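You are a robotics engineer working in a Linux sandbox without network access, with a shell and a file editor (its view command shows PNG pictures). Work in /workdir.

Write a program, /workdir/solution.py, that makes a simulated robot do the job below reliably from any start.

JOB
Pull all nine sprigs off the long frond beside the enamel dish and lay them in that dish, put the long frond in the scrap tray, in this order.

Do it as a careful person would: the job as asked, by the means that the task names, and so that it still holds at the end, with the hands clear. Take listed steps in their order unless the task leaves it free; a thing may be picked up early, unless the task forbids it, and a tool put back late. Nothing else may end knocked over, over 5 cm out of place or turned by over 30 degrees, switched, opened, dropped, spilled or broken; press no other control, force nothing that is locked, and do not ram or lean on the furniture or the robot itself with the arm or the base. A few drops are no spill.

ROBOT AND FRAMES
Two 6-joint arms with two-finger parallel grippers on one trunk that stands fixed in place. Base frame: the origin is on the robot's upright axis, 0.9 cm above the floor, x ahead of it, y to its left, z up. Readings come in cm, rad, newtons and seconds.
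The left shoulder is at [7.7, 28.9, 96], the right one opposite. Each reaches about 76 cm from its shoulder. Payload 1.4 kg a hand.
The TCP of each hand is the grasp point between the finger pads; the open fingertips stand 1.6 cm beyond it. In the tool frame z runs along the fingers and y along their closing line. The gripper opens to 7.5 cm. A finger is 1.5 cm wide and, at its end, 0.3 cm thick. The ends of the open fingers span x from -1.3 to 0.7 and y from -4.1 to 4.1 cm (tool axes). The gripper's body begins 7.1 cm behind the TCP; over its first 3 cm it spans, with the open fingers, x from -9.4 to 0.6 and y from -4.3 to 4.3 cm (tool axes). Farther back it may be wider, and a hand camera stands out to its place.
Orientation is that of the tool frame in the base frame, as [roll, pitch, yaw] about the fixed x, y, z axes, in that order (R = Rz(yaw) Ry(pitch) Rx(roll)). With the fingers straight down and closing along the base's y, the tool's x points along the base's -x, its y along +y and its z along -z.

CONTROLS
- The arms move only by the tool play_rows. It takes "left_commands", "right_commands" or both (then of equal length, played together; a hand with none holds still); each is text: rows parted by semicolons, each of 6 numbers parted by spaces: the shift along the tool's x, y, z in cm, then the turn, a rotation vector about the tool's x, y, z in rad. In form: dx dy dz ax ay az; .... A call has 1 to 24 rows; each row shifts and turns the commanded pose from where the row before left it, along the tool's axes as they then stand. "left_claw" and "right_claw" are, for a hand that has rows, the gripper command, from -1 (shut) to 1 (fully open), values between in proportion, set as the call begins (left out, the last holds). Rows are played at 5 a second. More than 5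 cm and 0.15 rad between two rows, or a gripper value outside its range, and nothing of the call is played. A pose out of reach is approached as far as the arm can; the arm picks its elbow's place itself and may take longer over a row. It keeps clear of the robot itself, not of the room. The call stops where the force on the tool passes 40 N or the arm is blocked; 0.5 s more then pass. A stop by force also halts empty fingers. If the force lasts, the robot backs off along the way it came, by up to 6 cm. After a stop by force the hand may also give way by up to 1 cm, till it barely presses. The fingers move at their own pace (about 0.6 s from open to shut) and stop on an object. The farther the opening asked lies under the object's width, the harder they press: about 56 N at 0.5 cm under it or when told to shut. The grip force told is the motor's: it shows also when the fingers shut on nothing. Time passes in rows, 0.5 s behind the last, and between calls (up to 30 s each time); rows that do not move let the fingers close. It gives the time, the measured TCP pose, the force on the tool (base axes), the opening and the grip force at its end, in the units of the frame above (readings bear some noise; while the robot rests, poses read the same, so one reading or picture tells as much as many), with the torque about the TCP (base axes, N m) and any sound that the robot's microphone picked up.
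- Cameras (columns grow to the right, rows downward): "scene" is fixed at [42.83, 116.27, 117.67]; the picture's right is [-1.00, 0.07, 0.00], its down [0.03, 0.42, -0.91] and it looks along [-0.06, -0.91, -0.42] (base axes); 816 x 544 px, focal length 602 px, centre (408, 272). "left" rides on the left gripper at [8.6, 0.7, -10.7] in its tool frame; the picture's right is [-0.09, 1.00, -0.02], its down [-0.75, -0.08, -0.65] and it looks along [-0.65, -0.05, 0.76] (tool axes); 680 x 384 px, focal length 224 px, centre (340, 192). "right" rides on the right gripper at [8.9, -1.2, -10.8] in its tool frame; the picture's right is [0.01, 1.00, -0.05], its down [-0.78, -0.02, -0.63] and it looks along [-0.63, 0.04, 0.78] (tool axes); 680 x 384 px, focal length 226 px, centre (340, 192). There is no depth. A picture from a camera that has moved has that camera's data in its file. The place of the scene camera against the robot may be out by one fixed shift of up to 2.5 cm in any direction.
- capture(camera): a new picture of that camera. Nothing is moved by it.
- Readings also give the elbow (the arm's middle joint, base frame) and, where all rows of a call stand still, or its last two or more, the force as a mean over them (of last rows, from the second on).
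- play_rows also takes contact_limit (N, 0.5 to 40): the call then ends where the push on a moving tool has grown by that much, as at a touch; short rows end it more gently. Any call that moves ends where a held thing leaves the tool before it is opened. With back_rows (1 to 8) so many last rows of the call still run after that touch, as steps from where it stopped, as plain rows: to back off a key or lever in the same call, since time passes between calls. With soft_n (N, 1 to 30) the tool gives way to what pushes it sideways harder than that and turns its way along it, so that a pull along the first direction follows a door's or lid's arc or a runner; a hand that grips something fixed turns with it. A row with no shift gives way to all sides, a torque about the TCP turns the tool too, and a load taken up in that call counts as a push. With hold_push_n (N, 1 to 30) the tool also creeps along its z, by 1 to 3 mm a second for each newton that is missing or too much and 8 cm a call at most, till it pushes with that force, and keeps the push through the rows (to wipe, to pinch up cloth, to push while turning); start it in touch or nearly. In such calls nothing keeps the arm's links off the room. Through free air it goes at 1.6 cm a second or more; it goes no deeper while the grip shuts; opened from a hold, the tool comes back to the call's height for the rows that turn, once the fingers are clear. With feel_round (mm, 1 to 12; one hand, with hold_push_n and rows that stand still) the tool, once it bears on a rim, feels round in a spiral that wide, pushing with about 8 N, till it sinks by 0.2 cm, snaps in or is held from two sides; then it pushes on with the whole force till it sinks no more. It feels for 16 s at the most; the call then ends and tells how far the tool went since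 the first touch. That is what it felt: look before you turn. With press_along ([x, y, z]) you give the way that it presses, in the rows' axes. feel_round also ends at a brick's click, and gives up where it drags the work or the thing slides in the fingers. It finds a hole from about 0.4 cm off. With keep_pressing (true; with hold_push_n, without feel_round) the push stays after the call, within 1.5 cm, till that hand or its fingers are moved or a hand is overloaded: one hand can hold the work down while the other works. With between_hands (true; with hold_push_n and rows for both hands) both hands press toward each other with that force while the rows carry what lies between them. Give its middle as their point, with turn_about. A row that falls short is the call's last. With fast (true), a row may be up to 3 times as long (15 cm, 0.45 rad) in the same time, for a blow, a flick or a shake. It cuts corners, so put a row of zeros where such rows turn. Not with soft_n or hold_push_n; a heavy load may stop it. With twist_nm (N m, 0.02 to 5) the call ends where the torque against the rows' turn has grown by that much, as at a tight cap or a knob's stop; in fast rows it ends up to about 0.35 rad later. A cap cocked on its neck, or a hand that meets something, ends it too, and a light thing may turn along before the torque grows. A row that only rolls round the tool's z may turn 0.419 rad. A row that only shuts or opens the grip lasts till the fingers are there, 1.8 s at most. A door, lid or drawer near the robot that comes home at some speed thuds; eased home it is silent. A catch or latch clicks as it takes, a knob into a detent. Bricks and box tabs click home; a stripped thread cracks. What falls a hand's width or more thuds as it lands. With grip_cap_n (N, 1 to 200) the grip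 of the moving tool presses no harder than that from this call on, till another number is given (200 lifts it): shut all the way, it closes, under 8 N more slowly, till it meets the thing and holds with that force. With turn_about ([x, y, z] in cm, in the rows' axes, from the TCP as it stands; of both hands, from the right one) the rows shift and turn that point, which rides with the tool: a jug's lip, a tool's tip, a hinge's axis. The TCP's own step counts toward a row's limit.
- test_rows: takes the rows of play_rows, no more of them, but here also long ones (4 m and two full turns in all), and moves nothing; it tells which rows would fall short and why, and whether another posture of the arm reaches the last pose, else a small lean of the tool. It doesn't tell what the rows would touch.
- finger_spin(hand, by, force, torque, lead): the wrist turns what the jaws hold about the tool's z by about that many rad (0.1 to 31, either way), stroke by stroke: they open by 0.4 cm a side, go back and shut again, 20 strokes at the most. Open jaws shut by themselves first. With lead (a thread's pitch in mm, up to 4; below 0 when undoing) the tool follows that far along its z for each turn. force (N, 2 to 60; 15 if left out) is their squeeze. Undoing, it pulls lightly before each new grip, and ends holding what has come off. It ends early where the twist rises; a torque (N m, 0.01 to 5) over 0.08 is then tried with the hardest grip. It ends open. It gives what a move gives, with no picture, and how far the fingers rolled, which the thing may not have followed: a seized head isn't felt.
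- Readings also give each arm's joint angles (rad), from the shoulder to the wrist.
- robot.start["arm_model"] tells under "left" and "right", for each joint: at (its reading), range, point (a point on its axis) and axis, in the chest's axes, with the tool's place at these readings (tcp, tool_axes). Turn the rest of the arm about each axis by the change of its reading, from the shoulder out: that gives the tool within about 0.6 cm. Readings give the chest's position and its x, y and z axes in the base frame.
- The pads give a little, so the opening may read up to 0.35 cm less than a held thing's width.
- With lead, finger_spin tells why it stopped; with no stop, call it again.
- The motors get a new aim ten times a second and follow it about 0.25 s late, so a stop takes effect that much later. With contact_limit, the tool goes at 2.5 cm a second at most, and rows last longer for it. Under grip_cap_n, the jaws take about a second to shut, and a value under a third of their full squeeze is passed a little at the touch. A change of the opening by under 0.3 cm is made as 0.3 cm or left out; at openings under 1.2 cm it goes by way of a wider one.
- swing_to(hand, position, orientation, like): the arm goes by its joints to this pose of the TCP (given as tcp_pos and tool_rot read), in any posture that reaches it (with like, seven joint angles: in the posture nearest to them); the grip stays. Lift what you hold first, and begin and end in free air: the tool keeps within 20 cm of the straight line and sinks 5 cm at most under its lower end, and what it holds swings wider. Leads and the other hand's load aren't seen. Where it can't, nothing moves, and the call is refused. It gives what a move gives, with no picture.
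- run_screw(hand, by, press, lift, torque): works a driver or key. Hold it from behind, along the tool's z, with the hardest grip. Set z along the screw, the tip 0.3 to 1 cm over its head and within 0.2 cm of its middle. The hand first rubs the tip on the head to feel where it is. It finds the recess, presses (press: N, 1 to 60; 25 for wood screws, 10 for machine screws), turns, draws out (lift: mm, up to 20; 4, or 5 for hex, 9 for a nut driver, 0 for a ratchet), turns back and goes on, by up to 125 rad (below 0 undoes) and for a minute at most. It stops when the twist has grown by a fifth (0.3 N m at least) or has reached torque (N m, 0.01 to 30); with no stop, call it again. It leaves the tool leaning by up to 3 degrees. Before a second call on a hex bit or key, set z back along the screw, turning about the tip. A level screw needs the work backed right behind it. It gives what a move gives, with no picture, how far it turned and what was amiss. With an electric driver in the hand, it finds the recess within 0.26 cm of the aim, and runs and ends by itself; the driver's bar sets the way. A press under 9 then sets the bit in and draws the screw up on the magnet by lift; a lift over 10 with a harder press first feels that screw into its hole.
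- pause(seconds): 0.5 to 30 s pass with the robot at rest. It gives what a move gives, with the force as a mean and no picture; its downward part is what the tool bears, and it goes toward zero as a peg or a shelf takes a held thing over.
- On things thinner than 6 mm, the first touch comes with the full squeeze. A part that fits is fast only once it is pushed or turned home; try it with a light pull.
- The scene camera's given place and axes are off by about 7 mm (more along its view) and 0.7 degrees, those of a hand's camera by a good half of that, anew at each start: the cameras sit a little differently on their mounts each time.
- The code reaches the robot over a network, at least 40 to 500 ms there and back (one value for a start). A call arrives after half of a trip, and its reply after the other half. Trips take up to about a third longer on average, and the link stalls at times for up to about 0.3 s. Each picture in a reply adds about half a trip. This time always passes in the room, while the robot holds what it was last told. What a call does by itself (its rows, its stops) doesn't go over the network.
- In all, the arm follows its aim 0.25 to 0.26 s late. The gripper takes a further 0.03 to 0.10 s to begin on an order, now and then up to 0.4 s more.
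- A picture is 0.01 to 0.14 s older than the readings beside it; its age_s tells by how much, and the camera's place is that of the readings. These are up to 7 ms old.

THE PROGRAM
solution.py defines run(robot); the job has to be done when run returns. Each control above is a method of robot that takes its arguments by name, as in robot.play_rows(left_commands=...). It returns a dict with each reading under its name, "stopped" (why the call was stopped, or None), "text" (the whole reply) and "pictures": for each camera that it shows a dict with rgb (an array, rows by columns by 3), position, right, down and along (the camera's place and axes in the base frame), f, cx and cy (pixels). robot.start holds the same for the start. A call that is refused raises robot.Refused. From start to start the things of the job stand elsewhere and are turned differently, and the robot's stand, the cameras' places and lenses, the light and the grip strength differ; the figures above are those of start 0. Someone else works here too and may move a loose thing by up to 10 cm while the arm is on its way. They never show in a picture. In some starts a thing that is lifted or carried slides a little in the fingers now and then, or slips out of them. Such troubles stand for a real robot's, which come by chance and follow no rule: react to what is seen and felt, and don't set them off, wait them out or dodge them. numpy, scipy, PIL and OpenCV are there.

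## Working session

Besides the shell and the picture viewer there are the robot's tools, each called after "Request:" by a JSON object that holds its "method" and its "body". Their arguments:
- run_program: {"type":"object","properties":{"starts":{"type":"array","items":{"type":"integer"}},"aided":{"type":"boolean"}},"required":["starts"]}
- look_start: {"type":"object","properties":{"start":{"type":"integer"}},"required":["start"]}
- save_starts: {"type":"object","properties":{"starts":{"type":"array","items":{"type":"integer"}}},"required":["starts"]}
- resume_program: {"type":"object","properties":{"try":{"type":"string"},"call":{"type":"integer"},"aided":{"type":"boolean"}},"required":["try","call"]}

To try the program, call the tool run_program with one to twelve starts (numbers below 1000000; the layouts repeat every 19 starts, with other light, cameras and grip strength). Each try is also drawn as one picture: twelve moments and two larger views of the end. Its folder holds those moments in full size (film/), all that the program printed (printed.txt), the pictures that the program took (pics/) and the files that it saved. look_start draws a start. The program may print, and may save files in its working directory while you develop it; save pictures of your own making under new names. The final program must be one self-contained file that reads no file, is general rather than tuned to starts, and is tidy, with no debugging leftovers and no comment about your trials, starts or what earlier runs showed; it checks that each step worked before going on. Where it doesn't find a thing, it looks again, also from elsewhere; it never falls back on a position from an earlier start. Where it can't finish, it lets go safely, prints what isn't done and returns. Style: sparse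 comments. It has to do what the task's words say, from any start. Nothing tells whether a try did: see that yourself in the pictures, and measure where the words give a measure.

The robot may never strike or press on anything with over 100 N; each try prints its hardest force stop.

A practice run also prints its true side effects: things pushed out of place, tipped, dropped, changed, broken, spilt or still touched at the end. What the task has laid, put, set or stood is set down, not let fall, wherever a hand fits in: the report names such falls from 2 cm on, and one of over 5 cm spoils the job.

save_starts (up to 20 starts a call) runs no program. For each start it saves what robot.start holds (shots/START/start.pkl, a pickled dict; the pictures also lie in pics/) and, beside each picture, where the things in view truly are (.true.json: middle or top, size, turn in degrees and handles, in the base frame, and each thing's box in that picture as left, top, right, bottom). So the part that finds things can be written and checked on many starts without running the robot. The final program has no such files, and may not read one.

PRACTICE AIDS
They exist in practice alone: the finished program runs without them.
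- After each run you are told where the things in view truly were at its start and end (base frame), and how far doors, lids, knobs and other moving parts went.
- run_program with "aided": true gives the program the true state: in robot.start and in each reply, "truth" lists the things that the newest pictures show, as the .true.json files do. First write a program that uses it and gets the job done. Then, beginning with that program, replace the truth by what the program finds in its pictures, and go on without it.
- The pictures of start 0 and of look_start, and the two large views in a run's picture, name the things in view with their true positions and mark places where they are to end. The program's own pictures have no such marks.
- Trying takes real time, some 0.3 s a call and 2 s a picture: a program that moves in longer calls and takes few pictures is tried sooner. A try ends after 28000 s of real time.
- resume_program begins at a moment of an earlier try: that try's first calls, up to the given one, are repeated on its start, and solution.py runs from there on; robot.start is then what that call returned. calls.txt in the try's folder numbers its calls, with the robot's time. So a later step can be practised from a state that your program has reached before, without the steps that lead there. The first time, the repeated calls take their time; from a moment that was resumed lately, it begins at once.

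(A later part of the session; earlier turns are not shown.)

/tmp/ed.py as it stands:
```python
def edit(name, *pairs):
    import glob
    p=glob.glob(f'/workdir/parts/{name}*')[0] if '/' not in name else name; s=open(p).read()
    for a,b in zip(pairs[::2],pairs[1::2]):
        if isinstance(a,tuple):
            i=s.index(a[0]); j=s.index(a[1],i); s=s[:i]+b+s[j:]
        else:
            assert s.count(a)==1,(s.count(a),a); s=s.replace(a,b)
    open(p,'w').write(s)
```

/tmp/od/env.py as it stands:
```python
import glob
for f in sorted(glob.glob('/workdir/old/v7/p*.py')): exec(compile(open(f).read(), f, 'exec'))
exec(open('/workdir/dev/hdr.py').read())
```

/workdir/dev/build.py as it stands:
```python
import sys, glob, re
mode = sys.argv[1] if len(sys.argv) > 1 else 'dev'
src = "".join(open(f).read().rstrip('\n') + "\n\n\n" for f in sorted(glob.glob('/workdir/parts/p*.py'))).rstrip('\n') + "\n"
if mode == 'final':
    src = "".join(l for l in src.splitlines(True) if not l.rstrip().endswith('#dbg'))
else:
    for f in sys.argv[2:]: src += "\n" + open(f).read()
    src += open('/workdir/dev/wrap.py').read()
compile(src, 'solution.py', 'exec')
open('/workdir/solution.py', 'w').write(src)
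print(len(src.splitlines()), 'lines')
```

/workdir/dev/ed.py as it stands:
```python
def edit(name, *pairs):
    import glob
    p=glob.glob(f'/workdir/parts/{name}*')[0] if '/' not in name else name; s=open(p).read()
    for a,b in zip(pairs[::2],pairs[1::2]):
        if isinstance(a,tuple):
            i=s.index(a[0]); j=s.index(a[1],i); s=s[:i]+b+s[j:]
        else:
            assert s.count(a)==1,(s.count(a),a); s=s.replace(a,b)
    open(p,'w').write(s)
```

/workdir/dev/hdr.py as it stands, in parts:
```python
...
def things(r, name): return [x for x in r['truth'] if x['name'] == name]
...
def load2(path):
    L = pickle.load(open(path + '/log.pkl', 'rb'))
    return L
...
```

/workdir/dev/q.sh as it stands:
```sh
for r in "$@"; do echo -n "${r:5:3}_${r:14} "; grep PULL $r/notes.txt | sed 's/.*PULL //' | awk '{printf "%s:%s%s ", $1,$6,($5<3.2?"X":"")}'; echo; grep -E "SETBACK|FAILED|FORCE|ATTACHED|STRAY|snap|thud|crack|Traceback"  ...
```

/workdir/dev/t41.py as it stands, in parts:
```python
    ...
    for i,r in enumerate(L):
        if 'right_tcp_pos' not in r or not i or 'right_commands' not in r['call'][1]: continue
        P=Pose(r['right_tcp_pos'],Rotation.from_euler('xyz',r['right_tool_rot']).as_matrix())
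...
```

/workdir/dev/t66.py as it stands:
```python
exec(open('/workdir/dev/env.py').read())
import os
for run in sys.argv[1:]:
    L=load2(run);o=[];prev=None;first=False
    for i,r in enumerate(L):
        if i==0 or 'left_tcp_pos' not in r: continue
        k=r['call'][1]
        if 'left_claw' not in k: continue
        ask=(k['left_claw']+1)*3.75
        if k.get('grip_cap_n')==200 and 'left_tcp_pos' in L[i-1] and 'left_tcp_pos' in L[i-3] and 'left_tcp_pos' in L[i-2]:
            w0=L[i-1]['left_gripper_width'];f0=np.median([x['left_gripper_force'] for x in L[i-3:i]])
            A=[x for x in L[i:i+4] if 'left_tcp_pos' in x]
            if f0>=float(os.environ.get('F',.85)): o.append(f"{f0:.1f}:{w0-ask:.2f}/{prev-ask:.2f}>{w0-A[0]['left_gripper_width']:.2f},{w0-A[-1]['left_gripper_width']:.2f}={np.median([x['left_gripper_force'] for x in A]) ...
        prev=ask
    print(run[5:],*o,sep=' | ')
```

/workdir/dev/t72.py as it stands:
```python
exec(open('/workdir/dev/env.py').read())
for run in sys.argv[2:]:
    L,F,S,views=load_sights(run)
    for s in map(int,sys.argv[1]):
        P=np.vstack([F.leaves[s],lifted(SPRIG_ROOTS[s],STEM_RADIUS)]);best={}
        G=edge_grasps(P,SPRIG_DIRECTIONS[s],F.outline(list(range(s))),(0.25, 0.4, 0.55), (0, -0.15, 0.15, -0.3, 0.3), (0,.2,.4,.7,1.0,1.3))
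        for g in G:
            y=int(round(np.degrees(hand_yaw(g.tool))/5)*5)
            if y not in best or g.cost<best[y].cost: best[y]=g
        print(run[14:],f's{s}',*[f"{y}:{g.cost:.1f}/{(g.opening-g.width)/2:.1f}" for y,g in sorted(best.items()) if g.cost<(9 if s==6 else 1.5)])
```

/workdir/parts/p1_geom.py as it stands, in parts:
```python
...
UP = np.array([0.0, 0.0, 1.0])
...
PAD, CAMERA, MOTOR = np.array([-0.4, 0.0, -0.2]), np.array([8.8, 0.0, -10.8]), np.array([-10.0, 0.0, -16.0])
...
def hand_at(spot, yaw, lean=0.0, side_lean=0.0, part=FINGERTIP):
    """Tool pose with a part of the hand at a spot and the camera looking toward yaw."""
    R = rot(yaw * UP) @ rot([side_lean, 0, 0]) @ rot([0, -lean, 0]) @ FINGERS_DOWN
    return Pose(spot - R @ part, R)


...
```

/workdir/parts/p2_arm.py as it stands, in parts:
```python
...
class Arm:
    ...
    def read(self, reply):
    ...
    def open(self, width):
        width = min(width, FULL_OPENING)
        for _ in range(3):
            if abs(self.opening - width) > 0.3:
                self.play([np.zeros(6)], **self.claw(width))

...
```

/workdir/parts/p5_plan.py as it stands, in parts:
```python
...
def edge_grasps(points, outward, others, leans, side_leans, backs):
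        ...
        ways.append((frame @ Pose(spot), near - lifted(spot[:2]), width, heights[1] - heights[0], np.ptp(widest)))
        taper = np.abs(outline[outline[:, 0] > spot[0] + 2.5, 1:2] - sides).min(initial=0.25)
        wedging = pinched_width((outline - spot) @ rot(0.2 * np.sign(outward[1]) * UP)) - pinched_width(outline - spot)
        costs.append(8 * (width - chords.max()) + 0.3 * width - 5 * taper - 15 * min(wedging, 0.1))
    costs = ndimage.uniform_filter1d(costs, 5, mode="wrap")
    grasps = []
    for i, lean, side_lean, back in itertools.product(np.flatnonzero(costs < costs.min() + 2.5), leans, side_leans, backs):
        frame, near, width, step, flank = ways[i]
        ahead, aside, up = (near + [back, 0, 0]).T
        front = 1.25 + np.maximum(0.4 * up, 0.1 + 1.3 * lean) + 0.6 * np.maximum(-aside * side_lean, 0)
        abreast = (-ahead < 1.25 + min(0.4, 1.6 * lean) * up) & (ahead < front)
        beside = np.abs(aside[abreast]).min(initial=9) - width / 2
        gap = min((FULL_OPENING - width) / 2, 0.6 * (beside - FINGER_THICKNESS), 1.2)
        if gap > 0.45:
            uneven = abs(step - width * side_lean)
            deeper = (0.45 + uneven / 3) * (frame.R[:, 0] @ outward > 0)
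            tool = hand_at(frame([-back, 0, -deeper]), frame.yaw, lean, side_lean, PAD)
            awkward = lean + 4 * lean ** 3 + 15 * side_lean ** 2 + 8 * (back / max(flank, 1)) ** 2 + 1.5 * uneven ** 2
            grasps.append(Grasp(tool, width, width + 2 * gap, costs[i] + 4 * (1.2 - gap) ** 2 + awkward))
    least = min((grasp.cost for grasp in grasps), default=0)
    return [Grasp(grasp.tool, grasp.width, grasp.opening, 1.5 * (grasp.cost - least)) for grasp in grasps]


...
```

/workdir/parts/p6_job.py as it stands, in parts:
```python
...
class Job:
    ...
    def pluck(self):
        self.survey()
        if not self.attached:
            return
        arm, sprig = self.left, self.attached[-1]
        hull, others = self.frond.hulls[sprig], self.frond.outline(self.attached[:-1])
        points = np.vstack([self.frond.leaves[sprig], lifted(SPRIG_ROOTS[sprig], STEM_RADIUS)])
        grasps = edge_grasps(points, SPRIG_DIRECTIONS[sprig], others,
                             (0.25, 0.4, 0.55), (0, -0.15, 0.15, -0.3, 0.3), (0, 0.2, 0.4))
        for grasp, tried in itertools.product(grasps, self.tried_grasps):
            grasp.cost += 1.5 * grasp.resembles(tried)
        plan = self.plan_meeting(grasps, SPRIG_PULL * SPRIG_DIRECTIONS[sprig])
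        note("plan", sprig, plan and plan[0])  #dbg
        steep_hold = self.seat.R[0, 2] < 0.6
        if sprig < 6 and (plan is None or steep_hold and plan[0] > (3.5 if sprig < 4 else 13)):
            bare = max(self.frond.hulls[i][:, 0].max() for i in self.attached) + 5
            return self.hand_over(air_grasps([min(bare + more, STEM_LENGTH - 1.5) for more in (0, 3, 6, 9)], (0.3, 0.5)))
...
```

View /workdir/v/a.png

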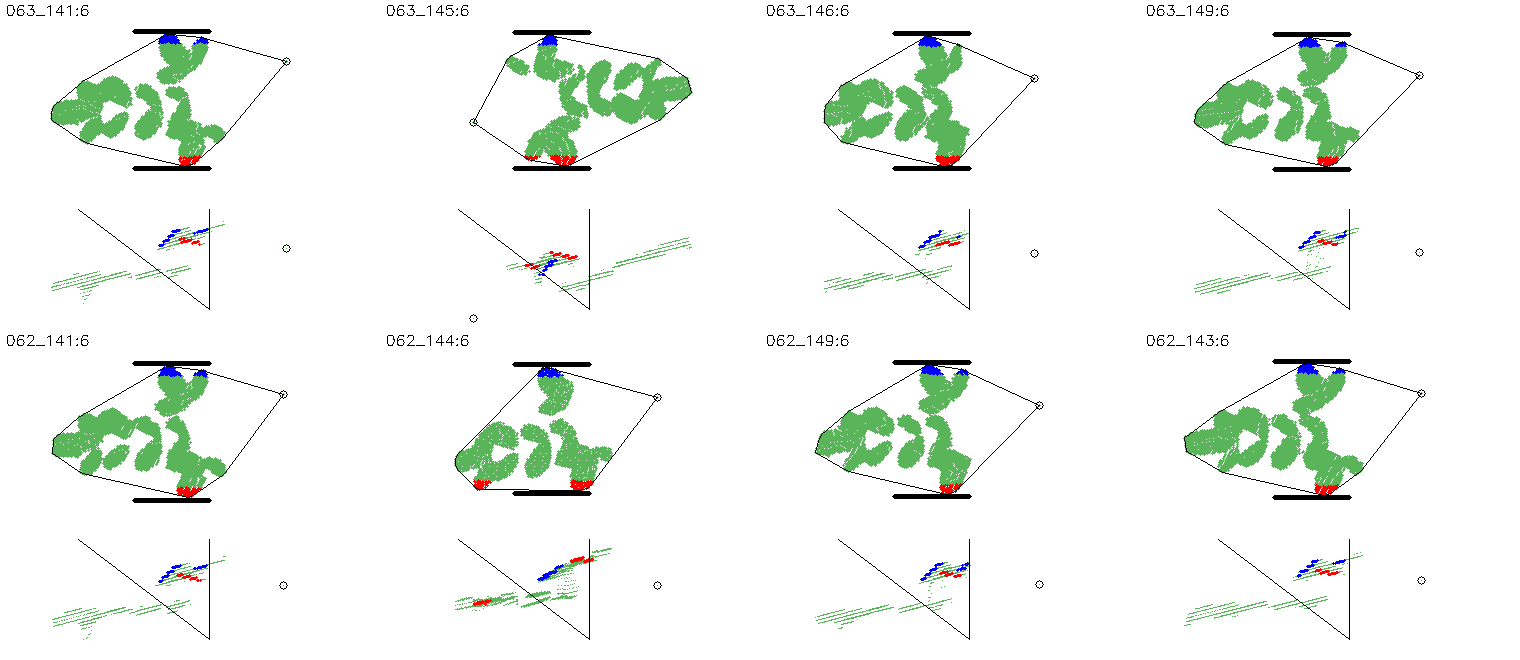

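```bash
cd /workdir; cat dev/t67.py; S=6 python3 dev/t67.py runs/063_* | cut -c1-220; sed -n '/def pull_off/,/def lay/p' old/v9/p6_job.py 2>/dev/null || ls old/v9*
```

```text
exec(open('/workdir/dev/env.py').read())
import os
out=[]
for run in sys.argv[1:]:
    L=load2(run)
    sizes=[tuple(t['size'][:2]) for t in things(L[0],'leafy sprig')]
    def T(i,s):
        for t in things(L[i],'leafy sprig') if L[i].get('truth') else []:
            if tuple(t['size'][:2])==sizes[s]: return t
    for l in open(run+'/notes.txt'):
        if 'PULL' not in l: continue
        p=l.split('PULL')[1].split();c=int(l.split()[0][1:]);s=int(p[0])
        k=max(i for i in range(1,c) if 'left_tcp_pos' not in L[i])
        pop=next((i for i in range(k,c+1) if 'heard: pop' in L[i]['text']),None)
        if not pop or pop==k+1: continue
        a,b,z=T(pop-1,s),T(pop+1,s),T(k,s)
        if not(a and b and z): continue
        R=Rotation.from_euler('xyz',L[pop-1]['left_tool_rot']).as_matrix();Y=rot(hand_yaw(Pose(R=R))*UP)
        dh=np.subtract(L[pop+1]['left_tcp_pos'],L[pop-1]['left_tcp_pos'])
        d=(np.subtract(b['centre'],a['centre'])-dh)@Y;d0=np.subtract(a['centre'],z['centre'])@Y
        f=[np.median([L[i]['left_gripper_force'] for i in r]) for r in (range(pop-3,pop),range(pop,pop+3))]
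        if os.environ.get('S') and p[0] not in os.environ['S']: continue
        out.append(f"s{s} {p[1]:>4} {run[5:8]}_{run[14:]} f{f[0]:.1f}>{f[1]:.1f} close{d0.round(1)} {a['tilt']-z['tilt']} {a['yaw']-z['yaw']:.0f} pop{d.round(1)} tilt {b['tilt']} yaw {b['yaw']-a['yaw']:.0f}")
print(*[' '.join(o.split()) for o in sorted(out)],sep='\n')
s6 -65 063_141 f1.6>0.1 close[0.1 0.6 1.1] 2 0 pop[-1.6 -1.5 -6.5] tilt 0 yaw 37
s6 -65 063_146 f1.8>1.4 close[ 0. -0.1 0. ] 0 0 pop[-0.2 0. 0. ] tilt 2 yaw 3
s6 -65 063_149 f2.4>1.7 close[0.1 0.3 0.8] 1 0 pop[-0.1 0. 0. ] tilt 2 yaw 5
s6 115 063_145 f1.5>1.7 close[0.1 0.1 0. ] 0 0 pop[ 0.3 0.1 -0. ] tilt 1 yaw 3
    def pull_off(self, sprig, grasp, outward):
        """Pinch the sprig and lift it; if it doesn't pop off then, draw the hands apart till it does."""
        arm, pops = self.left, self.left.pops
        self.tries[sprig] += 1
        pulls = [(arm, 2 * UP), (arm, 3 * outward)] + [(self.holder, -1.5 * outward), (arm, UP / 2)] * 4
        done = 0  #dbg
        held = arm.pinch(grasp.width)
        width = arm.opening  #dbg
        for puller, pull in pulls:
            if arm.pops > pops or not held or arm.pushing or self.holder.pushing:
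                break
            with contextlib.suppress(Setback):
                puller.shift(pull, 3)
            held = arm.pinch(grasp.width, SLACK_GRIP if arm.pops > pops else SPRIG_GRIP)
            done += 1  #dbg
        note("   PULL", sprig, round(np.degrees(hand_yaw(grasp.tool))), round(float(grasp.width), 1), locals().get("width"), arm.opening, done, arm.pops - pops)  #dbg
        if arm.pops > pops or (not held and self.tries[sprig] > 1):
            self.attached.remove(sprig)
        if arm.pops == pops or not held:
            arm.open(grasp.opening)
            raise Setback("no sprig came away in the fingers")

    def lay(self):
```

```bash
cd /workdir; cat dev/env.py | head -80; grep -n "SPRIG_ROOTS\b.*=\|SPRIG_DIRECTIONS.*=" parts/p4_frond.py
```

```text
import glob
for f in sorted(glob.glob('/workdir/parts/p*.py')): exec(compile(open(f).read(), f, 'exec'))
exec(open('/workdir/dev/hdr.py').read())
6:SPRIG_ROOTS = np.outer([7.0, 7.0, 14.4, 14.4, 21.9, 21.9, 28.8, 28.8, STEM_LENGTH], [1, 0])
9:SPRIG_DIRECTIONS = lifted(unit(SPRIG_MIDDLES - SPRIG_ROOTS))
```

```bash
cd /workdir; cat > dev/t73.py <<'E'
exec(open('/workdir/dev/env.py').read())
import os
out=[]
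for run in sys.argv[1:]:
    L=load2(run)
    sizes=[tuple(t['size'][:2]) for t in things(L[0],'leafy sprig')]
    def T(i,s):
        for t in things(L[i],'leafy sprig') if L[i].get('truth') else []:
            if tuple(t['size'][:2])==sizes[s]: return t
    for l in open(run+'/notes.txt'):
        if 'PULL' not in l: continue
        p=l.split('PULL')[1].split();c=int(l.split()[0][1:]);s=int(p[0])
        if os.environ.get('S') and p[0] not in os.environ['S']: continue
        k=max(i for i in range(1,c) if 'left_tcp_pos' not in L[i])
        mv=[i for i in range(k+2,c+1) if max(np.abs(np.subtract(L[i][n],L[i-1][n])).max() for n in ('left_tcp_pos','right_tcp_pos'))>.25]
        if not mv: continue
        z=T(mv[0]-1,s)
        if not z: continue
        f=lambda i:np.median([L[j]['left_gripper_force'] for j in range(i,i+4) if 'left_gripper_force' in L[j]])
        t=f"s{s} {p[1]:>4} {run[5:8]}_{run[14:]} f{f(mv[0]-4):.1f}"
        for i in mv:
            b=T(i+1,s)
            if b: t+=f" | {'POP ' if 'heard: pop' in L[i]['text'] else ''}y{(b['yaw']-z['yaw']+180)%360-180:.0f} t{b['tilt']} f{f(i):.1f}"
        out.append(t)
print(*sorted(out),sep='\n')
E
python3 dev/t73.py runs/063_*; S=6 python3 dev/t73.py runs/06[012]_*
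```

```text
s0  105 063_141 f0.9 | POP y1 t2 f0.8
s0  105 063_149 f1.0 | POP y2 t3 f1.1
s0  109 063_145 f1.5 | POP y3 t2 f1.6
s0  109 063_146 f1.9 | POP y1 t5 f2.0
s1 -105 063_141 f1.8 | POP y0 t1 f1.6
s1 -105 063_145 f1.3 | POP y-3 t1 f0.8
s1 -105 063_146 f3.2 | POP y0 t1 f2.8
s1 -105 063_149 f0.9 | POP y-1 t2 f0.6
s2  -64 063_141 f1.2 | POP y3 t2 f1.9
s2  -64 063_145 f1.9 | POP y0 t1 f1.9
s2  -68 063_149 f1.1 | POP y3 t3 f1.0
s2  -69 063_146 f0.9 | POP y3 t2 f1.1
s3 -105 063_141 f1.8 | POP y-1 t2 f1.4
s3 -110 063_145 f1.6 | POP y0 t1 f1.6
s3 -110 063_146 f1.0 | POP y-2 t4 f0.6
s3 -110 063_149 f1.9 | POP y1 t3 f2.0
s4  -75 063_145 f1.1 | y1 t2 f1.1 | POP y4 t5 f0.5
s4  -75 063_146 f2.0 | y0 t1 f2.2 | POP y6 t4 f2.2
s4  -75 063_149 f0.9 | POP y1 t0 f0.4
s4  110 063_141 f2.0 | POP y0 t2 f2.0
s5 -109 063_145 f1.5 | POP y-1 t2 f1.1
s5 -110 063_141 f1.3 | POP y-1 t2 f1.6
s5 -110 063_146 f1.6 | POP y-2 t3 f2.2
s5 -110 063_149 f1.1 | POP y-3 t3 f0.7 | y-3 t0 f0.1
s6  -65 063_141 f1.2 | y0 t2 f1.8 | POP y37 t0 f0.1
s6  -65 063_146 f1.9 | POP y3 t2 f1.5
s6  -65 063_149 f1.9 | y1 t1 f2.5 | POP y6 t2 f1.6
s6  115 063_145 f1.6 | POP y3 t1 f1.6
s7 -115 063_145 f2.2 | POP y0 t2 f2.0
s7 -115 063_146 f1.2 | POP y-2 t3 f1.6
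s7 -115 063_149 f1.7 | POP y0 t1 f1.7
s7 -120 063_141 f1.9 | POP y0 t1 f2.0
s8  175 063_141 f1.4 | y0 t1 f1.5 | y0 t2 f1.4 | POP y2 t2 f0.9
s8  175 063_145 f1.6 | y0 t2 f1.6 | y0 t2 f1.8 | POP y0 t2 f1.4
s8  175 063_146 f2.0 | y0 t1 f1.8 | POP y0 t1 f1.9
s8  175 063_149 f2.4 | y0 t1 f2.7 | POP y0 t1 f2.4
s6  -65 060_143 f2.4 | POP y0 t1 f2.2
s6  -65 060_147 f2.8 | POP y0 t1 f2.6
s6  -65 060_150 f1.4 | y0 t2 f0.8 | y0 t4 f2.5 | POP y0 t4 f2.5
s6  -65 062_141 f2.3 | y0 t3 f2.0 | POP y10 t90 f0.1
s6  -65 062_143 f2.5 | POP y0 t1 f2.3
s6  -65 062_146 f1.6 | POP y1 t3 f1.2
s6  -65 062_149 f3.9 | y1 t2 f3.8 | POP y6 t5 f3.2
s6  -70 060_141 f2.3 | y0 t3 f2.5 | POP y0 t5 f2.7
s6  -70 060_142 f1.5 | POP y1 t1 f1.2
s6  -70 060_148 f2.2 | POP y0 t1 f2.2
s6  -70 061_141 f1.6 | y1 t2 f1.2 | POP y1 t4 f3.5
s6  -70 061_143 f1.3 | POP y27 t0 f0.1 | y27 t0 f0.1
s6  -70 061_144 f1.8 | POP y0 t1 f1.8
s6  -70 061_145 f1.4 | y1 t3 f1.8 | POP y25 t0 f0.1
s6  -70 061_146 f1.8 | y0 t1 f1.8 | POP y8 t0 f0.1
s6  -70 061_149 f1.6 | POP y0 t0 f1.4
s6  -74 062_144 f1.9 | POP y22 t0 f0.1
s6  115 062_145 f2.3 | y0 t2 f2.1 | POP y2 t2 f2.2
```

```bash
cd /workdir; cat > /tmp/e.py <<'E'
exec(open('/workdir/dev/ed.py').read())
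edit('p5', """            deeper = (0.45 + uneven / 3) * (frame.R[:, 0] @ outward > 0)
            tool = hand_at(frame([-back, 0, -deeper]), frame.yaw, lean, side_lean, PAD)
""", """            deeper = np.array([0.3, 0, 0.45 + uneven / 3]) * (frame.R[:, 0] @ outward > 0)
            tool = hand_at(frame([-back, 0, 0] - deeper), frame.yaw, lean, side_lean, PAD)
""")
E
sed -n '/^def edge_grasps/,/^def stem_grasp/p' parts/p5_plan.py | head -5; grep -h MEET runs/063_*/notes.txt | grep "left \[" | cut -c1-200 | sed 's/  */ /g' | head -20
```

```text
def edge_grasps(points, outward, others, leans, side_leans, backs):
    """Ways to pinch a sprig where both pads meet its outline squarely, with the fingers clear of other points.

    backs are the distances by which the hand may keep short of the sprig's widest place. A hand that
    faces outward reaches deeper, since the sprig would tip out under the fingers' sloping edges.
[60 97s] MEET left [8] cost 0.0 at [-9. -3. 4.44] 91.74 tips [37.06 -0. -0.16] 175.0 [-0.25 0. ] w 4.38 6.78
[123 177s] MEET left [7] cost 0.0 at [-9. -0. 4.01] 91.74 tips [31.92 2.99 -0.59] -120.0 [-0.25 0. ] w 4.76 6.12
[181 246s] MEET left [6] cost 0.19 at [-9. 0. 3.78] 103.74 tips [31.62 -2.75 -0.82] -65.0 [-0.25 0. ] w 4.72 6.01
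[255 330s] MEET left [5] cost 0.0 at [1.5 4.5 4.47] 97.74 tips [24.86 2.95 -0.7 ] -110.0 [-0.25 0. ] w 4.66 6.41
[314 404s] MEET left [4] cost 0.0 at [-6. 4.5 4.02] 115.74 tips [24.61 -3.05 -0.58] 110.0 [-0.25 0. ] w 5.27 6.98
[377 484s] MEET left [3] cost 0.0 at [-21. 1.5 4.01] 103.74 tips [25.43 0. -0.59] -180.0 [-0.3 0. ] w 0.6 2.4
[417 547s] MEET left [3] cost 0.22 at [-3. 4.5 5.01] 97.74 tips [16.9 3.52 -0.64] -105.0 [-0.25 0. ] w 5.01 7.41
[480 631s] MEET left [2] cost 0.08 at [-6. 4.5 4.26] 109.74 tips [16.57 -3.34 -1.17] -63.92 [-0.24 -0.15] w 5.02 6.66
[537 706s] MEET left [1] cost 2.36 at [-6. 4.5 5.17] 103.74 tips [ 8.56 2.66 -0.5 ] -105.0 [-0.52 0. ] w 5.17 7.38
[598 782s] MEET left [0] cost 2.55 at [-9. 4.5 4.04] 121.74 tips [ 9.21 -3.91 -0.89] 105.0 [-0.25 0. ] w 5.13 7.5
[664 868s] MEET left [] cost 0.8 at [-28.5 -4.5 4.9] 79.74 tips [16.5 -0.38 -0.61] 176.49 [-0.27 0.39] w 0.6 2.4
[71 98s] MEET left [8] cost 0.0 at [-6. 3. 4.4] 94.47 tips [36.48 0.05 -0.2 ] 175.0 [-0.25 0. ] w 4.63 7.03
[142 175s] MEET left [7] cost 0.0 at [-7.5 3. 3.86] 88.47 tips [31.51 3.01 -0.74] -115.0 [-0.25 0. ] w 4.79 6.33
[198 239s] MEET left [6] cost 0.07 at [-6. 4.5 4.32] 112.47 tips [30.97 -2.64 -0.28] 115.0 [-0.25 0. ] w 4.65 5.87
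[257 306s] MEET left [5] cost 2.52 at [-9. 3. 3.91] 94.47 tips [24.23 3.15 -0.69] -108.92 [-0.24 -0.15] w 4.52 5.68
[309 362s] MEET left [4] cost 1.11 at [-7.5 4.5 3.41] 118.47 tips [24.3 -3.36 -1.19] -75.0 [-0.25 0. ] w 5.28 7.21
[378 439s] MEET left [3] cost 0.3 at [-18. 10.5 4.01] 124.47 tips [28.07 0. -0.59] -180.0 [-0.3 0. ] w 0.6 2.4
[425 504s] MEET left [3] cost 0.0 at [-9. 4.5 5.12] 88.47 tips [16.64 3.5 -0.65] -110.0 [-0.25 0. ] w 4.78 7.18
[490 576s] MEET left [2] cost 0.0 at [-9. 0. 4.72] 94.47 tips [16.29 -3.36 -1.16] -63.92 [-0.24 -0.15] w 4.95 6.73
[550 643s] MEET left [1] cost 1.58 at [-10.5 4.5 5.45] 94.47 tips [ 8.52 2.98 -0.61] -105.0 [-0.39 0. ] w 5.1 7.5
```

```bash
cd /workdir; cat > /tmp/e.py <<'E'
exec(open('/workdir/dev/ed.py').read())
edit('p5', """        ahead, aside, up = (near + [back, 0, 0]).T
""", """        facing_out = frame.R[:, 0] @ outward > 0
        short = np.array([back + 0.3 * facing_out, 0, 0])
        ahead, aside, up = (near + short).T
""", """            deeper = (0.45 + uneven / 3) * (frame.R[:, 0] @ outward > 0)
            tool = hand_at(frame([-back, 0, -deeper]), frame.yaw, lean, side_lean, PAD)
""", """            deeper = (0.45 + uneven / 3) * facing_out * UP
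            tool = hand_at(frame(-short - deeper), frame.yaw, lean, side_lean, PAD)
""")
edit('p6', "(0, 0.2, 0.4))", "(0, 0.2, 0.4, 0.8))")
E
python3 /tmp/e.py; sed -i 's/(0,.2,.4,.7,1.0,1.3)/(0,.2,.4,.8)/' dev/t72.py; python3 dev/t72.py 642 runs/063_*; python3 dev/build.py dev
```

```text
141 s6 -75:1.1/0.7 -70:0.3/0.7 -65:0.6/0.6 -60:1.4/0.6 -55:6.5/0.6 95:5.9/0.6 100:3.0/0.6 105:0.8/0.7 110:0.0/0.7 115:0.5/0.6 120:1.4/0.6 125:2.3/0.5 130:2.1/0.6 135:3.6/0.8 140:1.1/1.0 145:3.6/1.2 150:9.0/0.8
141 s4 -75:1.2/1.0 105:0.1/1.0 110:0.0/0.9
141 s2 -70:0.7/1.1 105:0.7/1.1 110:0.0/1.0
145 s6 -80:2.0/0.6 -75:0.9/0.7 -70:0.7/0.7 -65:6.2/0.7 90:6.8/0.5 95:3.4/0.5 100:1.0/0.6 105:0.0/0.7 110:0.2/0.7 115:1.0/0.6 120:2.3/0.5 125:8.9/0.6 130:7.7/0.6
145 s4 -75:1.1/1.0 -70:1.4/0.8 100:1.2/0.9 105:0.0/1.0 110:0.1/0.9 115:1.1/0.8
145 s2 -70:0.7/1.1 105:0.6/1.1 110:0.0/1.0
146 s6 -85:1.4/0.7 -80:0.3/0.7 -75:0.9/0.7 -70:1.1/0.6 -65:6.1/0.6 90:4.1/0.7 95:1.5/0.7 100:0.0/0.7 105:0.2/0.7 110:0.5/0.6 115:1.9/0.6 120:4.3/0.5 125:8.9/0.6
146 s4 -75:1.0/1.0 100:0.5/0.9 105:0.0/1.0 110:0.2/0.9
146 s2 -70:0.8/1.0 105:0.5/1.0 110:0.0/1.1
149 s6 -80:1.7/0.7 -75:1.0/0.7 -70:0.6/0.7 -65:5.9/0.7 95:4.0/0.7 100:0.9/0.7 105:0.1/0.7 110:0.0/0.7 115:1.0/0.6 120:3.5/0.6 125:8.6/0.6 130:7.0/0.7 135:4.1/0.9
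149 s4 -75:1.2/1.0 100:1.1/0.9 105:0.0/1.0 110:0.0/1.0
149 s2 -70:0.7/1.1 105:0.5/1.1 110:0.0/1.1
1963 lines
```

Request:
{"method": "run_program", "body": {"starts": [141,145,149,151,152,153], "aided": true}}

```text
start 141: the program ran to its end; ended at 865 s after 632 calls; force stops 0; side effects: none; picture: runs/066_start141/film.png
truly, at the start (base frame, cm): enamel dish middle [45.7, 20.7, 76.4], turned 96.0 degrees; leafy sprig middle [57.8, -27.8, 75.8], turned 103.0 degrees; leafy sprig middle [49.2, -30.3, 75.8], turned 103.0 degrees; leafy sprig middle [55.6, -20.6, 75.8], turned 103.0 degrees; leafy sprig middle [47.6, -22.8, 75.8], turned 103.0 degrees; leafy sprig middle [53.5, -13.1, 75.8], turned 103.0 degrees; leafy sprig middle [46.6, -14.5, 75.8], turned 103.0 degrees; leafy sprig middle [51.9, -6.7, 75.8], turned 103.0 degrees; leafy sprig middle [45.5, -7.6, 75.8], turned 103.0 degrees; leafy sprig middle [47.1, -2.0, 75.8], turned 103.0 degrees; long frond middle [51.8, -21.7, 75.2], turned 103.0 degrees; scrap tray top [41.8, 57.6, 75.3], turned 81.0 degrees
truly, at the end (base frame, cm): enamel dish middle [45.7, 20.7, 76.4], turned 96.0 degrees; leafy sprig middle [45.5, 10.5, 76.2], turned -111.0 degrees; leafy sprig middle [42.1, 16.3, 76.5], turned 14.0 degrees; leafy sprig middle [46.9, 21.2, 76.2], turned 142.0 degrees; leafy sprig middle [39.5, 22.1, 76.2], turned 64.0 degrees; leafy sprig middle [50.2, 24.4, 76.2], turned 176.0 degrees; leafy sprig middle [43.5, 27.1, 76.5], turned 134.0 degrees; leafy sprig middle [50.8, 16.7, 76.2], turned 102.0 degrees; leafy sprig middle [47.7, 30.6, 76.2], turned 124.0 degrees; leafy sprig middle [40.0, 30.1, 76.2], turned 147.0 degrees; long frond middle [42.7, 57.4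, 75.6], turned -97.0 degrees; scrap tray top [41.6, 57.7, 75.3], turned 81.0 degrees; scrap tray middle [41.6, 57.7, 76.7], turned 81.0 degrees; moringa sprig middle [61.4, 66.8, 76.3], turned 94.0 degrees; moringa sprig middle [62.3, 68.9, 77.4], turned 94.0 degrees; moringa sprig middle [66.5, 64.7, 77.7], turned 94.0 degrees

start 145: the program ran to its end; ended at 811 s after 632 calls; force stops 0; side effects: none; picture: runs/066_start145/film.png
truly, at the start (base frame, cm): enamel dish middle [50.2, 8.8, 76.6], turned 90.0 degrees; leafy sprig middle [59.7, -36.3, 76.1], turned 109.0 degrees; leafy sprig middle [51.4, -39.6, 76.1], turned 109.0 degrees; leafy sprig middle [56.8, -29.3, 76.1], turned 109.0 degrees; leafy sprig middle [49.1, -32.3, 76.1], turned 109.0 degrees; leafy sprig middle [54.0, -22.1, 76.1], turned 109.0 degrees; leafy sprig middle [47.2, -24.2, 76.1], turned 109.0 degrees; leafy sprig middle [51.7, -15.9, 76.1], turned 109.0 degrees; leafy sprig middle [45.4, -17.4, 76.1], turned 109.0 degrees; leafy sprig middle [46.4, -11.7, 76.1], turned 109.0 degrees; long frond middle [53.2, -30.8, 75.4], turned 109.0 degrees; scrap tray top [54.3, 44.5, 75.5], turned 98.0 degrees
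truly, at the end (base frame, cm): enamel dish middle [50.3, 8.8, 76.6], turned 90.0 degrees; leafy sprig middle [47.9, -1.1, 76.7], turned -131.0 degrees; leafy sprig middle [55.4, 2.0, 76.7], turned 11.0 degrees; leafy sprig middle [53.4, 10.4, 76.7], turned -122.0 degrees; leafy sprig middle [46.5, 12.5, 76.5], turned 69.0 degrees; leafy sprig middle [51.6, 15.7, 76.8], turned 165.0 degrees; leafy sprig middle [50.7, 4.3, 76.5], turned 95.0 degrees; leafy sprig middle [45.2, 3.2, 76.5], turned 141.0 degrees; leafy sprig middle [55.3, 18.7, 76.5], turned -5.0 degrees; leafy sprig middle [45.9, 18.3, 76.5], turned 142.0 degrees; long frond middle [54.0, 44.6, 75.8], turned -82.0 degrees; scrap tray top [53.9, 44.5, 75.5], turned 98.0 degrees; scrap tray middle [53.9, 44.5, 76.9], turned 98.0 degrees; moringa sprig middle [65.7, 58.7, 76.5], turned 95.0 degrees; moringa sprig middle [66.5, 60.9, 77.6], turned 95.0 degrees; moringa sprig middle [70.7, 56.7, 78.0], turned 95.0 degrees

start 149: the program ran to its end; ended at 998 s after 741 calls; force stops 0; side effects: none; picture: runs/066_start149/film.png
truly, at the start (base frame, cm): enamel dish middle [42.7, 22.9, 75.5], turned 84.0 degrees; leafy sprig middle [49.9, -26.5, 74.9], turned 91.0 degrees; leafy sprig middle [41.0, -27.1, 74.9], turned 91.0 degrees; leafy sprig middle [49.3, -18.9, 74.9], turned 91.0 degrees; leafy sprig middle [41.1, -19.4, 74.9], turned 91.0 degrees; leafy sprig middle [48.8, -11.2, 74.9], turned 91.0 degrees; leafy sprig middle [41.7, -11.1, 74.9], turned 91.0 degrees; leafy sprig middle [48.6, -4.6, 74.9], turned 91.0 degrees; leafy sprig middle [42.1, -4.1, 74.9], turned 91.0 degrees; leafy sprig middle [44.8, 1.0, 74.9], turned 91.0 degrees; long frond middle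 [45.4, -19.2, 74.3], turned 91.0 degrees; scrap tray top [36.5, 60.6, 74.4], turned 109.0 degrees
truly, at the end (base frame, cm): enamel dish middle [42.8, 23.0, 75.5], turned 84.0 degrees; leafy sprig middle [39.1, 27.2, 76.3], turned 48.0 degrees; leafy sprig middle [36.9, 17.2, 75.3], turned 44.0 degrees; leafy sprig middle [39.9, 23.0, 75.3], turned 74.0 degrees; leafy sprig middle [48.2, 24.9, 75.5], turned 36.0 degrees; leafy sprig middle [42.1, 30.7, 75.3], turned -137.0 degrees; leafy sprig middle [47.7, 14.2, 75.3], turned 86.0 degrees; leafy sprig middle [42.9, 18.2, 75.3], turned 156.0 degrees; leafy sprig middle [47.8, 31.1, 75.3], turned 32.0 degrees; leafy sprig middle [39.7, 35.4, 75.3], turned 137.0 degrees; long frond middle [37.0, 60.8, 74.7], turned -69.0 degrees; scrap tray top [36.3, 60.6, 74.4], turned 110.0 degrees; scrap tray middle [36.3, 60.6, 75.8], turned 110.0 degrees; moringa sprig middle [56.5, 71.0, 75.3], turned 96.0 degrees; moringa sprig middle [61.6, 69.1, 76.8], turned 96.0 degrees; moringa sprig middle [57.2, 79.4, 75.3], turned 96.0 degrees

start 151: the program ran to its end; ended at 836 s after 682 calls; force stops 0; side effects: none; picture: runs/066_start151/film.png
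truly, at the start (base frame, cm): enamel dish middle [51.9, 10.5, 76.0], turned 87.0 degrees; leafy sprig middle [56.7, -36.0, 75.4], turned 119.0 degrees; leafy sprig middle [49.1, -40.7, 75.4], turned 119.0 degrees; leafy sprig middle [52.7, -29.6, 75.4], turned 119.0 degrees; leafy sprig middle [45.6, -33.8, 75.4], turned 119.0 degrees; leafy sprig middle [48.7, -23.0, 75.4], turned 119.0 degrees; leafy sprig middle [42.4, -26.1, 75.4], turned 119.0 degrees; leafy sprig middle [45.5, -17.2, 75.4], turned 119.0 degrees; leafy sprig middle [39.5, -19.8, 75.4], turned 119.0 degrees; leafy sprig middle [39.5, -14.0, 75.4], turned 119.0 degrees; long frond middle [49.4, -31.7, 74.8], turned 119.0 degrees; scrap tray top [50.0, 46.2, 74.9], turned 88.0 degrees
truly, at the end (base frame, cm): enamel dish middle [52.0, 10.6, 76.0], turned 87.0 degrees; leafy sprig middle [54.1, 5.8, 75.8], turned 94.0 degrees; leafy sprig middle [48.2, 11.0, 76.0], turned 84.0 degrees; leafy sprig middle [54.4, 18.8, 77.0], turned 44.0 degrees; leafy sprig middle [56.2, 14.5, 75.8], turned 118.0 degrees; leafy sprig middle [48.0, 16.2, 75.8], turned 108.0 degrees; leafy sprig middle [46.4, 4.3, 75.8], turned 109.0 degrees; leafy sprig middle [58.9, 21.5, 75.8], turned -87.0 degrees; leafy sprig middle [54.2, 23.1, 77.2], turned 177.0 degrees; leafy sprig middle [47.0, 21.6, 75.8], turned 134.0 degrees; long frond middle [50.2, 46.2, 75.2], turned -91.0 degrees; scrap tray top [49.9, 46.3, 74.9], turned 88.0 degrees; scrap tray middle [49.9, 46.3, 76.3], turned 88.0 degrees; moringa sprig middle [74.9, 53.0, 75.9], turned 84.0 degrees; moringa sprig middle [76.1, 55.0, 77.0], turned 84.0 degrees; moringa sprig middle [79.5, 50.1, 77.3], turned 84.0 degrees

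start 152: the program ran to its end; ended at 826 s after 664 calls; force stops 0; side effects: long frond was let fall 2 cm into its place; picture: runs/066_start152/film.png
truly, at the start (base frame, cm): enamel dish middle [49.6, 9.3, 75.6], turned 96.0 degrees; leafy sprig middle [61.7, -37.3, 75.0], turned 92.0 degrees; leafy sprig middle [52.8, -38.0, 75.0], turned 92.0 degrees; leafy sprig middle [61.0, -29.8, 75.0], turned 92.0 degrees; leafy sprig middle [52.7, -30.3, 75.0], turned 92.0 degrees; leafy sprig middle [60.4, -22.0, 75.0], turned 92.0 degrees; leafy sprig middle [53.3, -22.0, 75.0], turned 92.0 degrees; leafy sprig middle [60.1, -15.4, 75.0], turned 92.0 degrees; leafy sprig middle [53.6, -15.0, 75.0], turned 92.0 degrees; leafy sprig middle [56.2, -9.9, 75.0], turned 92.0 degrees; long frond middle [57.1, -30.1, 74.4], turned 92.0 degrees; scrap tray top [49.4, 56.3, 74.5], turned 103.0 degrees
truly, at the end (base frame, cm): enamel dish middle [49.4, 8.6, 75.6], turned 96.0 degrees; leafy sprig middle [54.2, 2.1, 75.4], turned 92.0 degrees; leafy sprig middle [54.1, 8.8, 75.4], turned 5.0 degrees; leafy sprig middle [48.5, 2.6, 76.3], turned 101.0 degrees; leafy sprig middle [44.8, 9.3, 75.4], turned 75.0 degrees; leafy sprig middle [52.7, 13.6, 75.4], turned 80.0 degrees; leafy sprig middle [47.5, 15.7, 75.7], turned 157.0 degrees; leafy sprig middle [44.7, 0.1, 75.4], turned 146.0 degrees; leafy sprig middle [53.1, 19.9, 75.4], turned 9.0 degrees; leafy sprig middle [43.5, 18.4, 75.4], turned 149.0 degrees; long frond middle [49.3, 55.4, 74.8], turned -77.0 degrees; scrap tray top [49.3, 56.2, 74.5], turned 102.0 degrees; scrap tray middle [49.3, 56.2, 75.9], turned 102.0 degrees; moringa sprig middle [65.4, 60.5, 75.5], turned 96.0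 degrees; moringa sprig middle [66.1, 62.7, 76.6], turned 96.0 degrees; moringa sprig middle [68.2, 65.5, 77.2], turned 96.0 degrees

start 153: the program ran to its end; ended at 776 s after 608 calls; force stops 0; side effects: none; picture: runs/066_start153/film.png
truly, at the start (base frame, cm): enamel dish middle [40.4, 6.1, 77.5], turned 92.0 degrees; leafy sprig middle [43.1, -41.1, 76.9], turned 76.0 degrees; leafy sprig middle [34.3, -39.5, 76.9], turned 76.0 degrees; leafy sprig middle [44.4, -33.7, 76.9], turned 76.0 degrees; leafy sprig middle [36.3, -32.0, 76.9], turned 76.0 degrees; leafy sprig middle [45.9, -26.1, 76.9], turned 76.0 degrees; leafy sprig middle [39.1, -24.2, 76.9], turned 76.0 degrees; leafy sprig middle [47.3, -19.6, 76.9], turned 76.0 degrees; leafy sprig middle [41.2, -17.5, 76.9], turned 76.0 degrees; leafy sprig middle [45.1, -13.2, 76.9], turned 76.0 degrees; long frond middle [40.5, -33.0, 76.3], turned 76.0 degrees; scrap tray top [36.3, 45.1, 76.4], turned 86.0 degrees
truly, at the end (base frame, cm): enamel dish middle [40.4, 6.0, 77.5], turned 92.0 degrees; leafy sprig middle [39.5, -2.2, 77.3], turned -107.0 degrees; leafy sprig middle [45.5, 3.0, 77.3], turned -4.0 degrees; leafy sprig middle [35.0, 1.3, 77.3], turned -68.0 degrees; leafy sprig middle [40.9, 6.3, 77.3], turned 30.0 degrees; leafy sprig middle [35.9, 7.8, 77.3], turned 172.0 degrees; leafy sprig middle [46.0, 10.5, 77.3], turned 32.0 degrees; leafy sprig middle [39.2, 12.9, 77.6], turned -97.0 degrees; leafy sprig middle [44.0, 15.8, 77.3], turned 2.0 degrees; leafy sprig middle [35.4, 15.9, 77.3], turned 142.0 degrees; long frond middle [35.8, 45.4, 76.7], turned -94.0 degrees; scrap tray top [36.1, 45.2, 76.4], turned 86.0 degrees; scrap tray middle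 [36.1, 45.2, 77.7], turned 86.0 degrees; moringa sprig middle [56.1, 54.3, 77.3], turned 91.0 degrees; moringa sprig middle [57.0, 56.4, 78.4], turned 91.0 degrees; moringa sprig middle [61.0, 52.0, 78.8], turned 91.0 degrees
```

```bash
cd /workdir; bash dev/q.sh runs/066_*; S=6 python3 dev/t73.py runs/066_*; F=.5 python3 dev/t66.py runs/066_* | tail -20
```

```text
066_141 8:3 7:2 6:2X 5:2 4:1 3:1 2:1 1:1 0:1 
[229] SETBACK no sprig came away in the fingers
066_145 8:3 7:1 6:2X 5:1X 4:1 3:1 2:1 1:1 0:1 
[199] HEARD play_rows heard: pop, thud
[230] SETBACK no sprig came away in the fingers
[293] SETBACK no sprig came away in the fingers
066_149 8:2 7:1 6:2X 5:1X 4:2 3:1 2:1 1:1 0:1X 
[191] HEARD play_rows heard: pop, thud
[228] SETBACK no sprig came away in the fingers
[287] SETBACK no sprig came away in the fingers
[617] SETBACK no sprig came away in the fingers
[625] STRAY left [-19.44 -10.08 0.9 ] 320 1803
[628] STRAY left [-19.4 -9.99 0.9 ] 282 1242
[631] STRAY left [-19.24 -10.06 0.9 ] 324 1053
066_151 8:3 7:2 6:1 5:1X 4:2 3:1 2:1 1:1 0:1X 
[295] SETBACK no sprig came away in the fingers
[562] SETBACK the frond isn't where it was expected
[637] SETBACK no sprig came away in the fingers
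066_152 8:3 7:2 6:1X 5:1 4:2 3:1 2:1X 1:1 0:1 
[196] HEARD play_rows heard: pop, thud
[227] SETBACK no sprig came away in the fingers
[506] SETBACK no sprig came away in the fingers
066_153 8:2 7:1 6:1 5:1 4:2 3:1 2:1 1:1 0:1 
s6  -70 066_141 f1.2 | y1 t1 f1.3 | POP y12 t0 f0.1
s6  -70 066_149 f2.2 | y0 t1 f2.3 | POP y33 t0 f0.1
s6  105 066_145 f1.6 | y0 t1 f1.9 | POP y24 t0 f0.0
s6  110 066_151 f1.6 | POP y3 t1 f1.1
s6  110 066_152 f1.3 | POP y34 t0 f0.1
s6  110 066_153 f1.9 | POP y1 t2 f1.8
066_start141 | 0.5:0.20/0.29>0.26,0.26=2.0 0.1s! | 0.8:0.20/0.29>0.27,0.27=1.9 0.2s!
066_start145
066_start149 | 0.6:0.20/0.31>0.36,0.36=2.5 0.2s
066_start151 | 0.6:0.20/0.32>0.21,0.21=1.6 0.6s
066_start152 | 0.5:0.20/0.28>0.27,0.27=1.8 0.3s
066_start153
```

```bash
cd /workdir; grep -n "pulls" old/v10/p6_job.py | head -4; diff <(sed -n '/^def edge_grasps/,/^def stem_grasp/p' old/v9/p5_plan.py) <(sed -n '/^def edge_grasps/,/^def stem_grasp/p' old/v10/p5_plan.py); S=025 python3 dev/t73.py runs/066_*; python3 dev/t68.py 066_141:6 066_145:6 066_152:6 066_153:6 066_145:5 066_149:5 066_151:5 066_153:5 066_149:0 066_151:0 066_152:2 060_141:6
```

```text
360:        pulls = [(arm, 2 * UP), (arm, 3 * outward)] + [(self.holder, -1.5 * outward), (arm, UP / 2)] * 4
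364:        for puller, pull in pulls:
18c18,20
<         costs.append(8 * (width - chords.max()) + 0.3 * width)
---
>         beyond = outline[outline[:, 0] > spot[0] + 2.5, 1]
>         taper = np.abs(beyond[:, None] - sides).min(initial=0.25)
>         costs.append(8 * (width - chords.max()) + 0.3 * width - 5 * taper)
30,31c32,33
<             deeper = np.array([0.35, 0, -0.45 - uneven / 3]) * (frame.R[:, 0] @ outward > 0)
<             tool = hand_at(frame(deeper - [back, 0, 0]), frame.yaw, lean, side_lean, PAD)
---
>             deeper = (0.45 + uneven / 3) * (frame.R[:, 0] @ outward > 0)
>             tool = hand_at(frame([-back, 0, -deeper]), frame.yaw, lean, side_lean, PAD)
s0  -74 066_149 f1.2 | POP y14 t0 f0.2
s0  -74 066_151 f1.8 | POP y-2 t0 f0.0
s0  -74 066_152 f1.1 | POP y-9 t21 f0.2 | y-9 t21 f1.8
s0  109 066_141 f1.4 | POP y1 t2 f1.0
s0  109 066_145 f1.4 | POP y1 t2 f1.1
s0  109 066_153 f1.6 | POP y2 t3 f1.1
s2  -69 066_149 f2.3 | POP y1 t1 f2.6
s2  -69 066_151 f1.8 | POP y3 t1 f1.8
s2  -69 066_152 f1.6 | POP y-11 t30 f0.1
s2  109 066_145 f2.1 | POP y1 t4 f1.4
s2  109 066_153 f1.5 | POP y0 t2 f1.6
s2  114 066_141 f1.0 | POP y3 t2 f1.1
s5 -104 066_145 f1.5 | POP y11 t0 f0.1
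s5 -104 066_151 f1.6 | POP y14 t0 f0.1
s5 -110 066_149 f0.7 | POP y0 t0 f0.1
s5 -110 066_152 f1.2 | POP y0 t2 f1.2
s5 -110 066_153 f1.9 | POP y1 t1 f1.5
s5 -115 066_141 f2.2 | y0 t2 f2.7 | POP y-2 t3 f2.2
```

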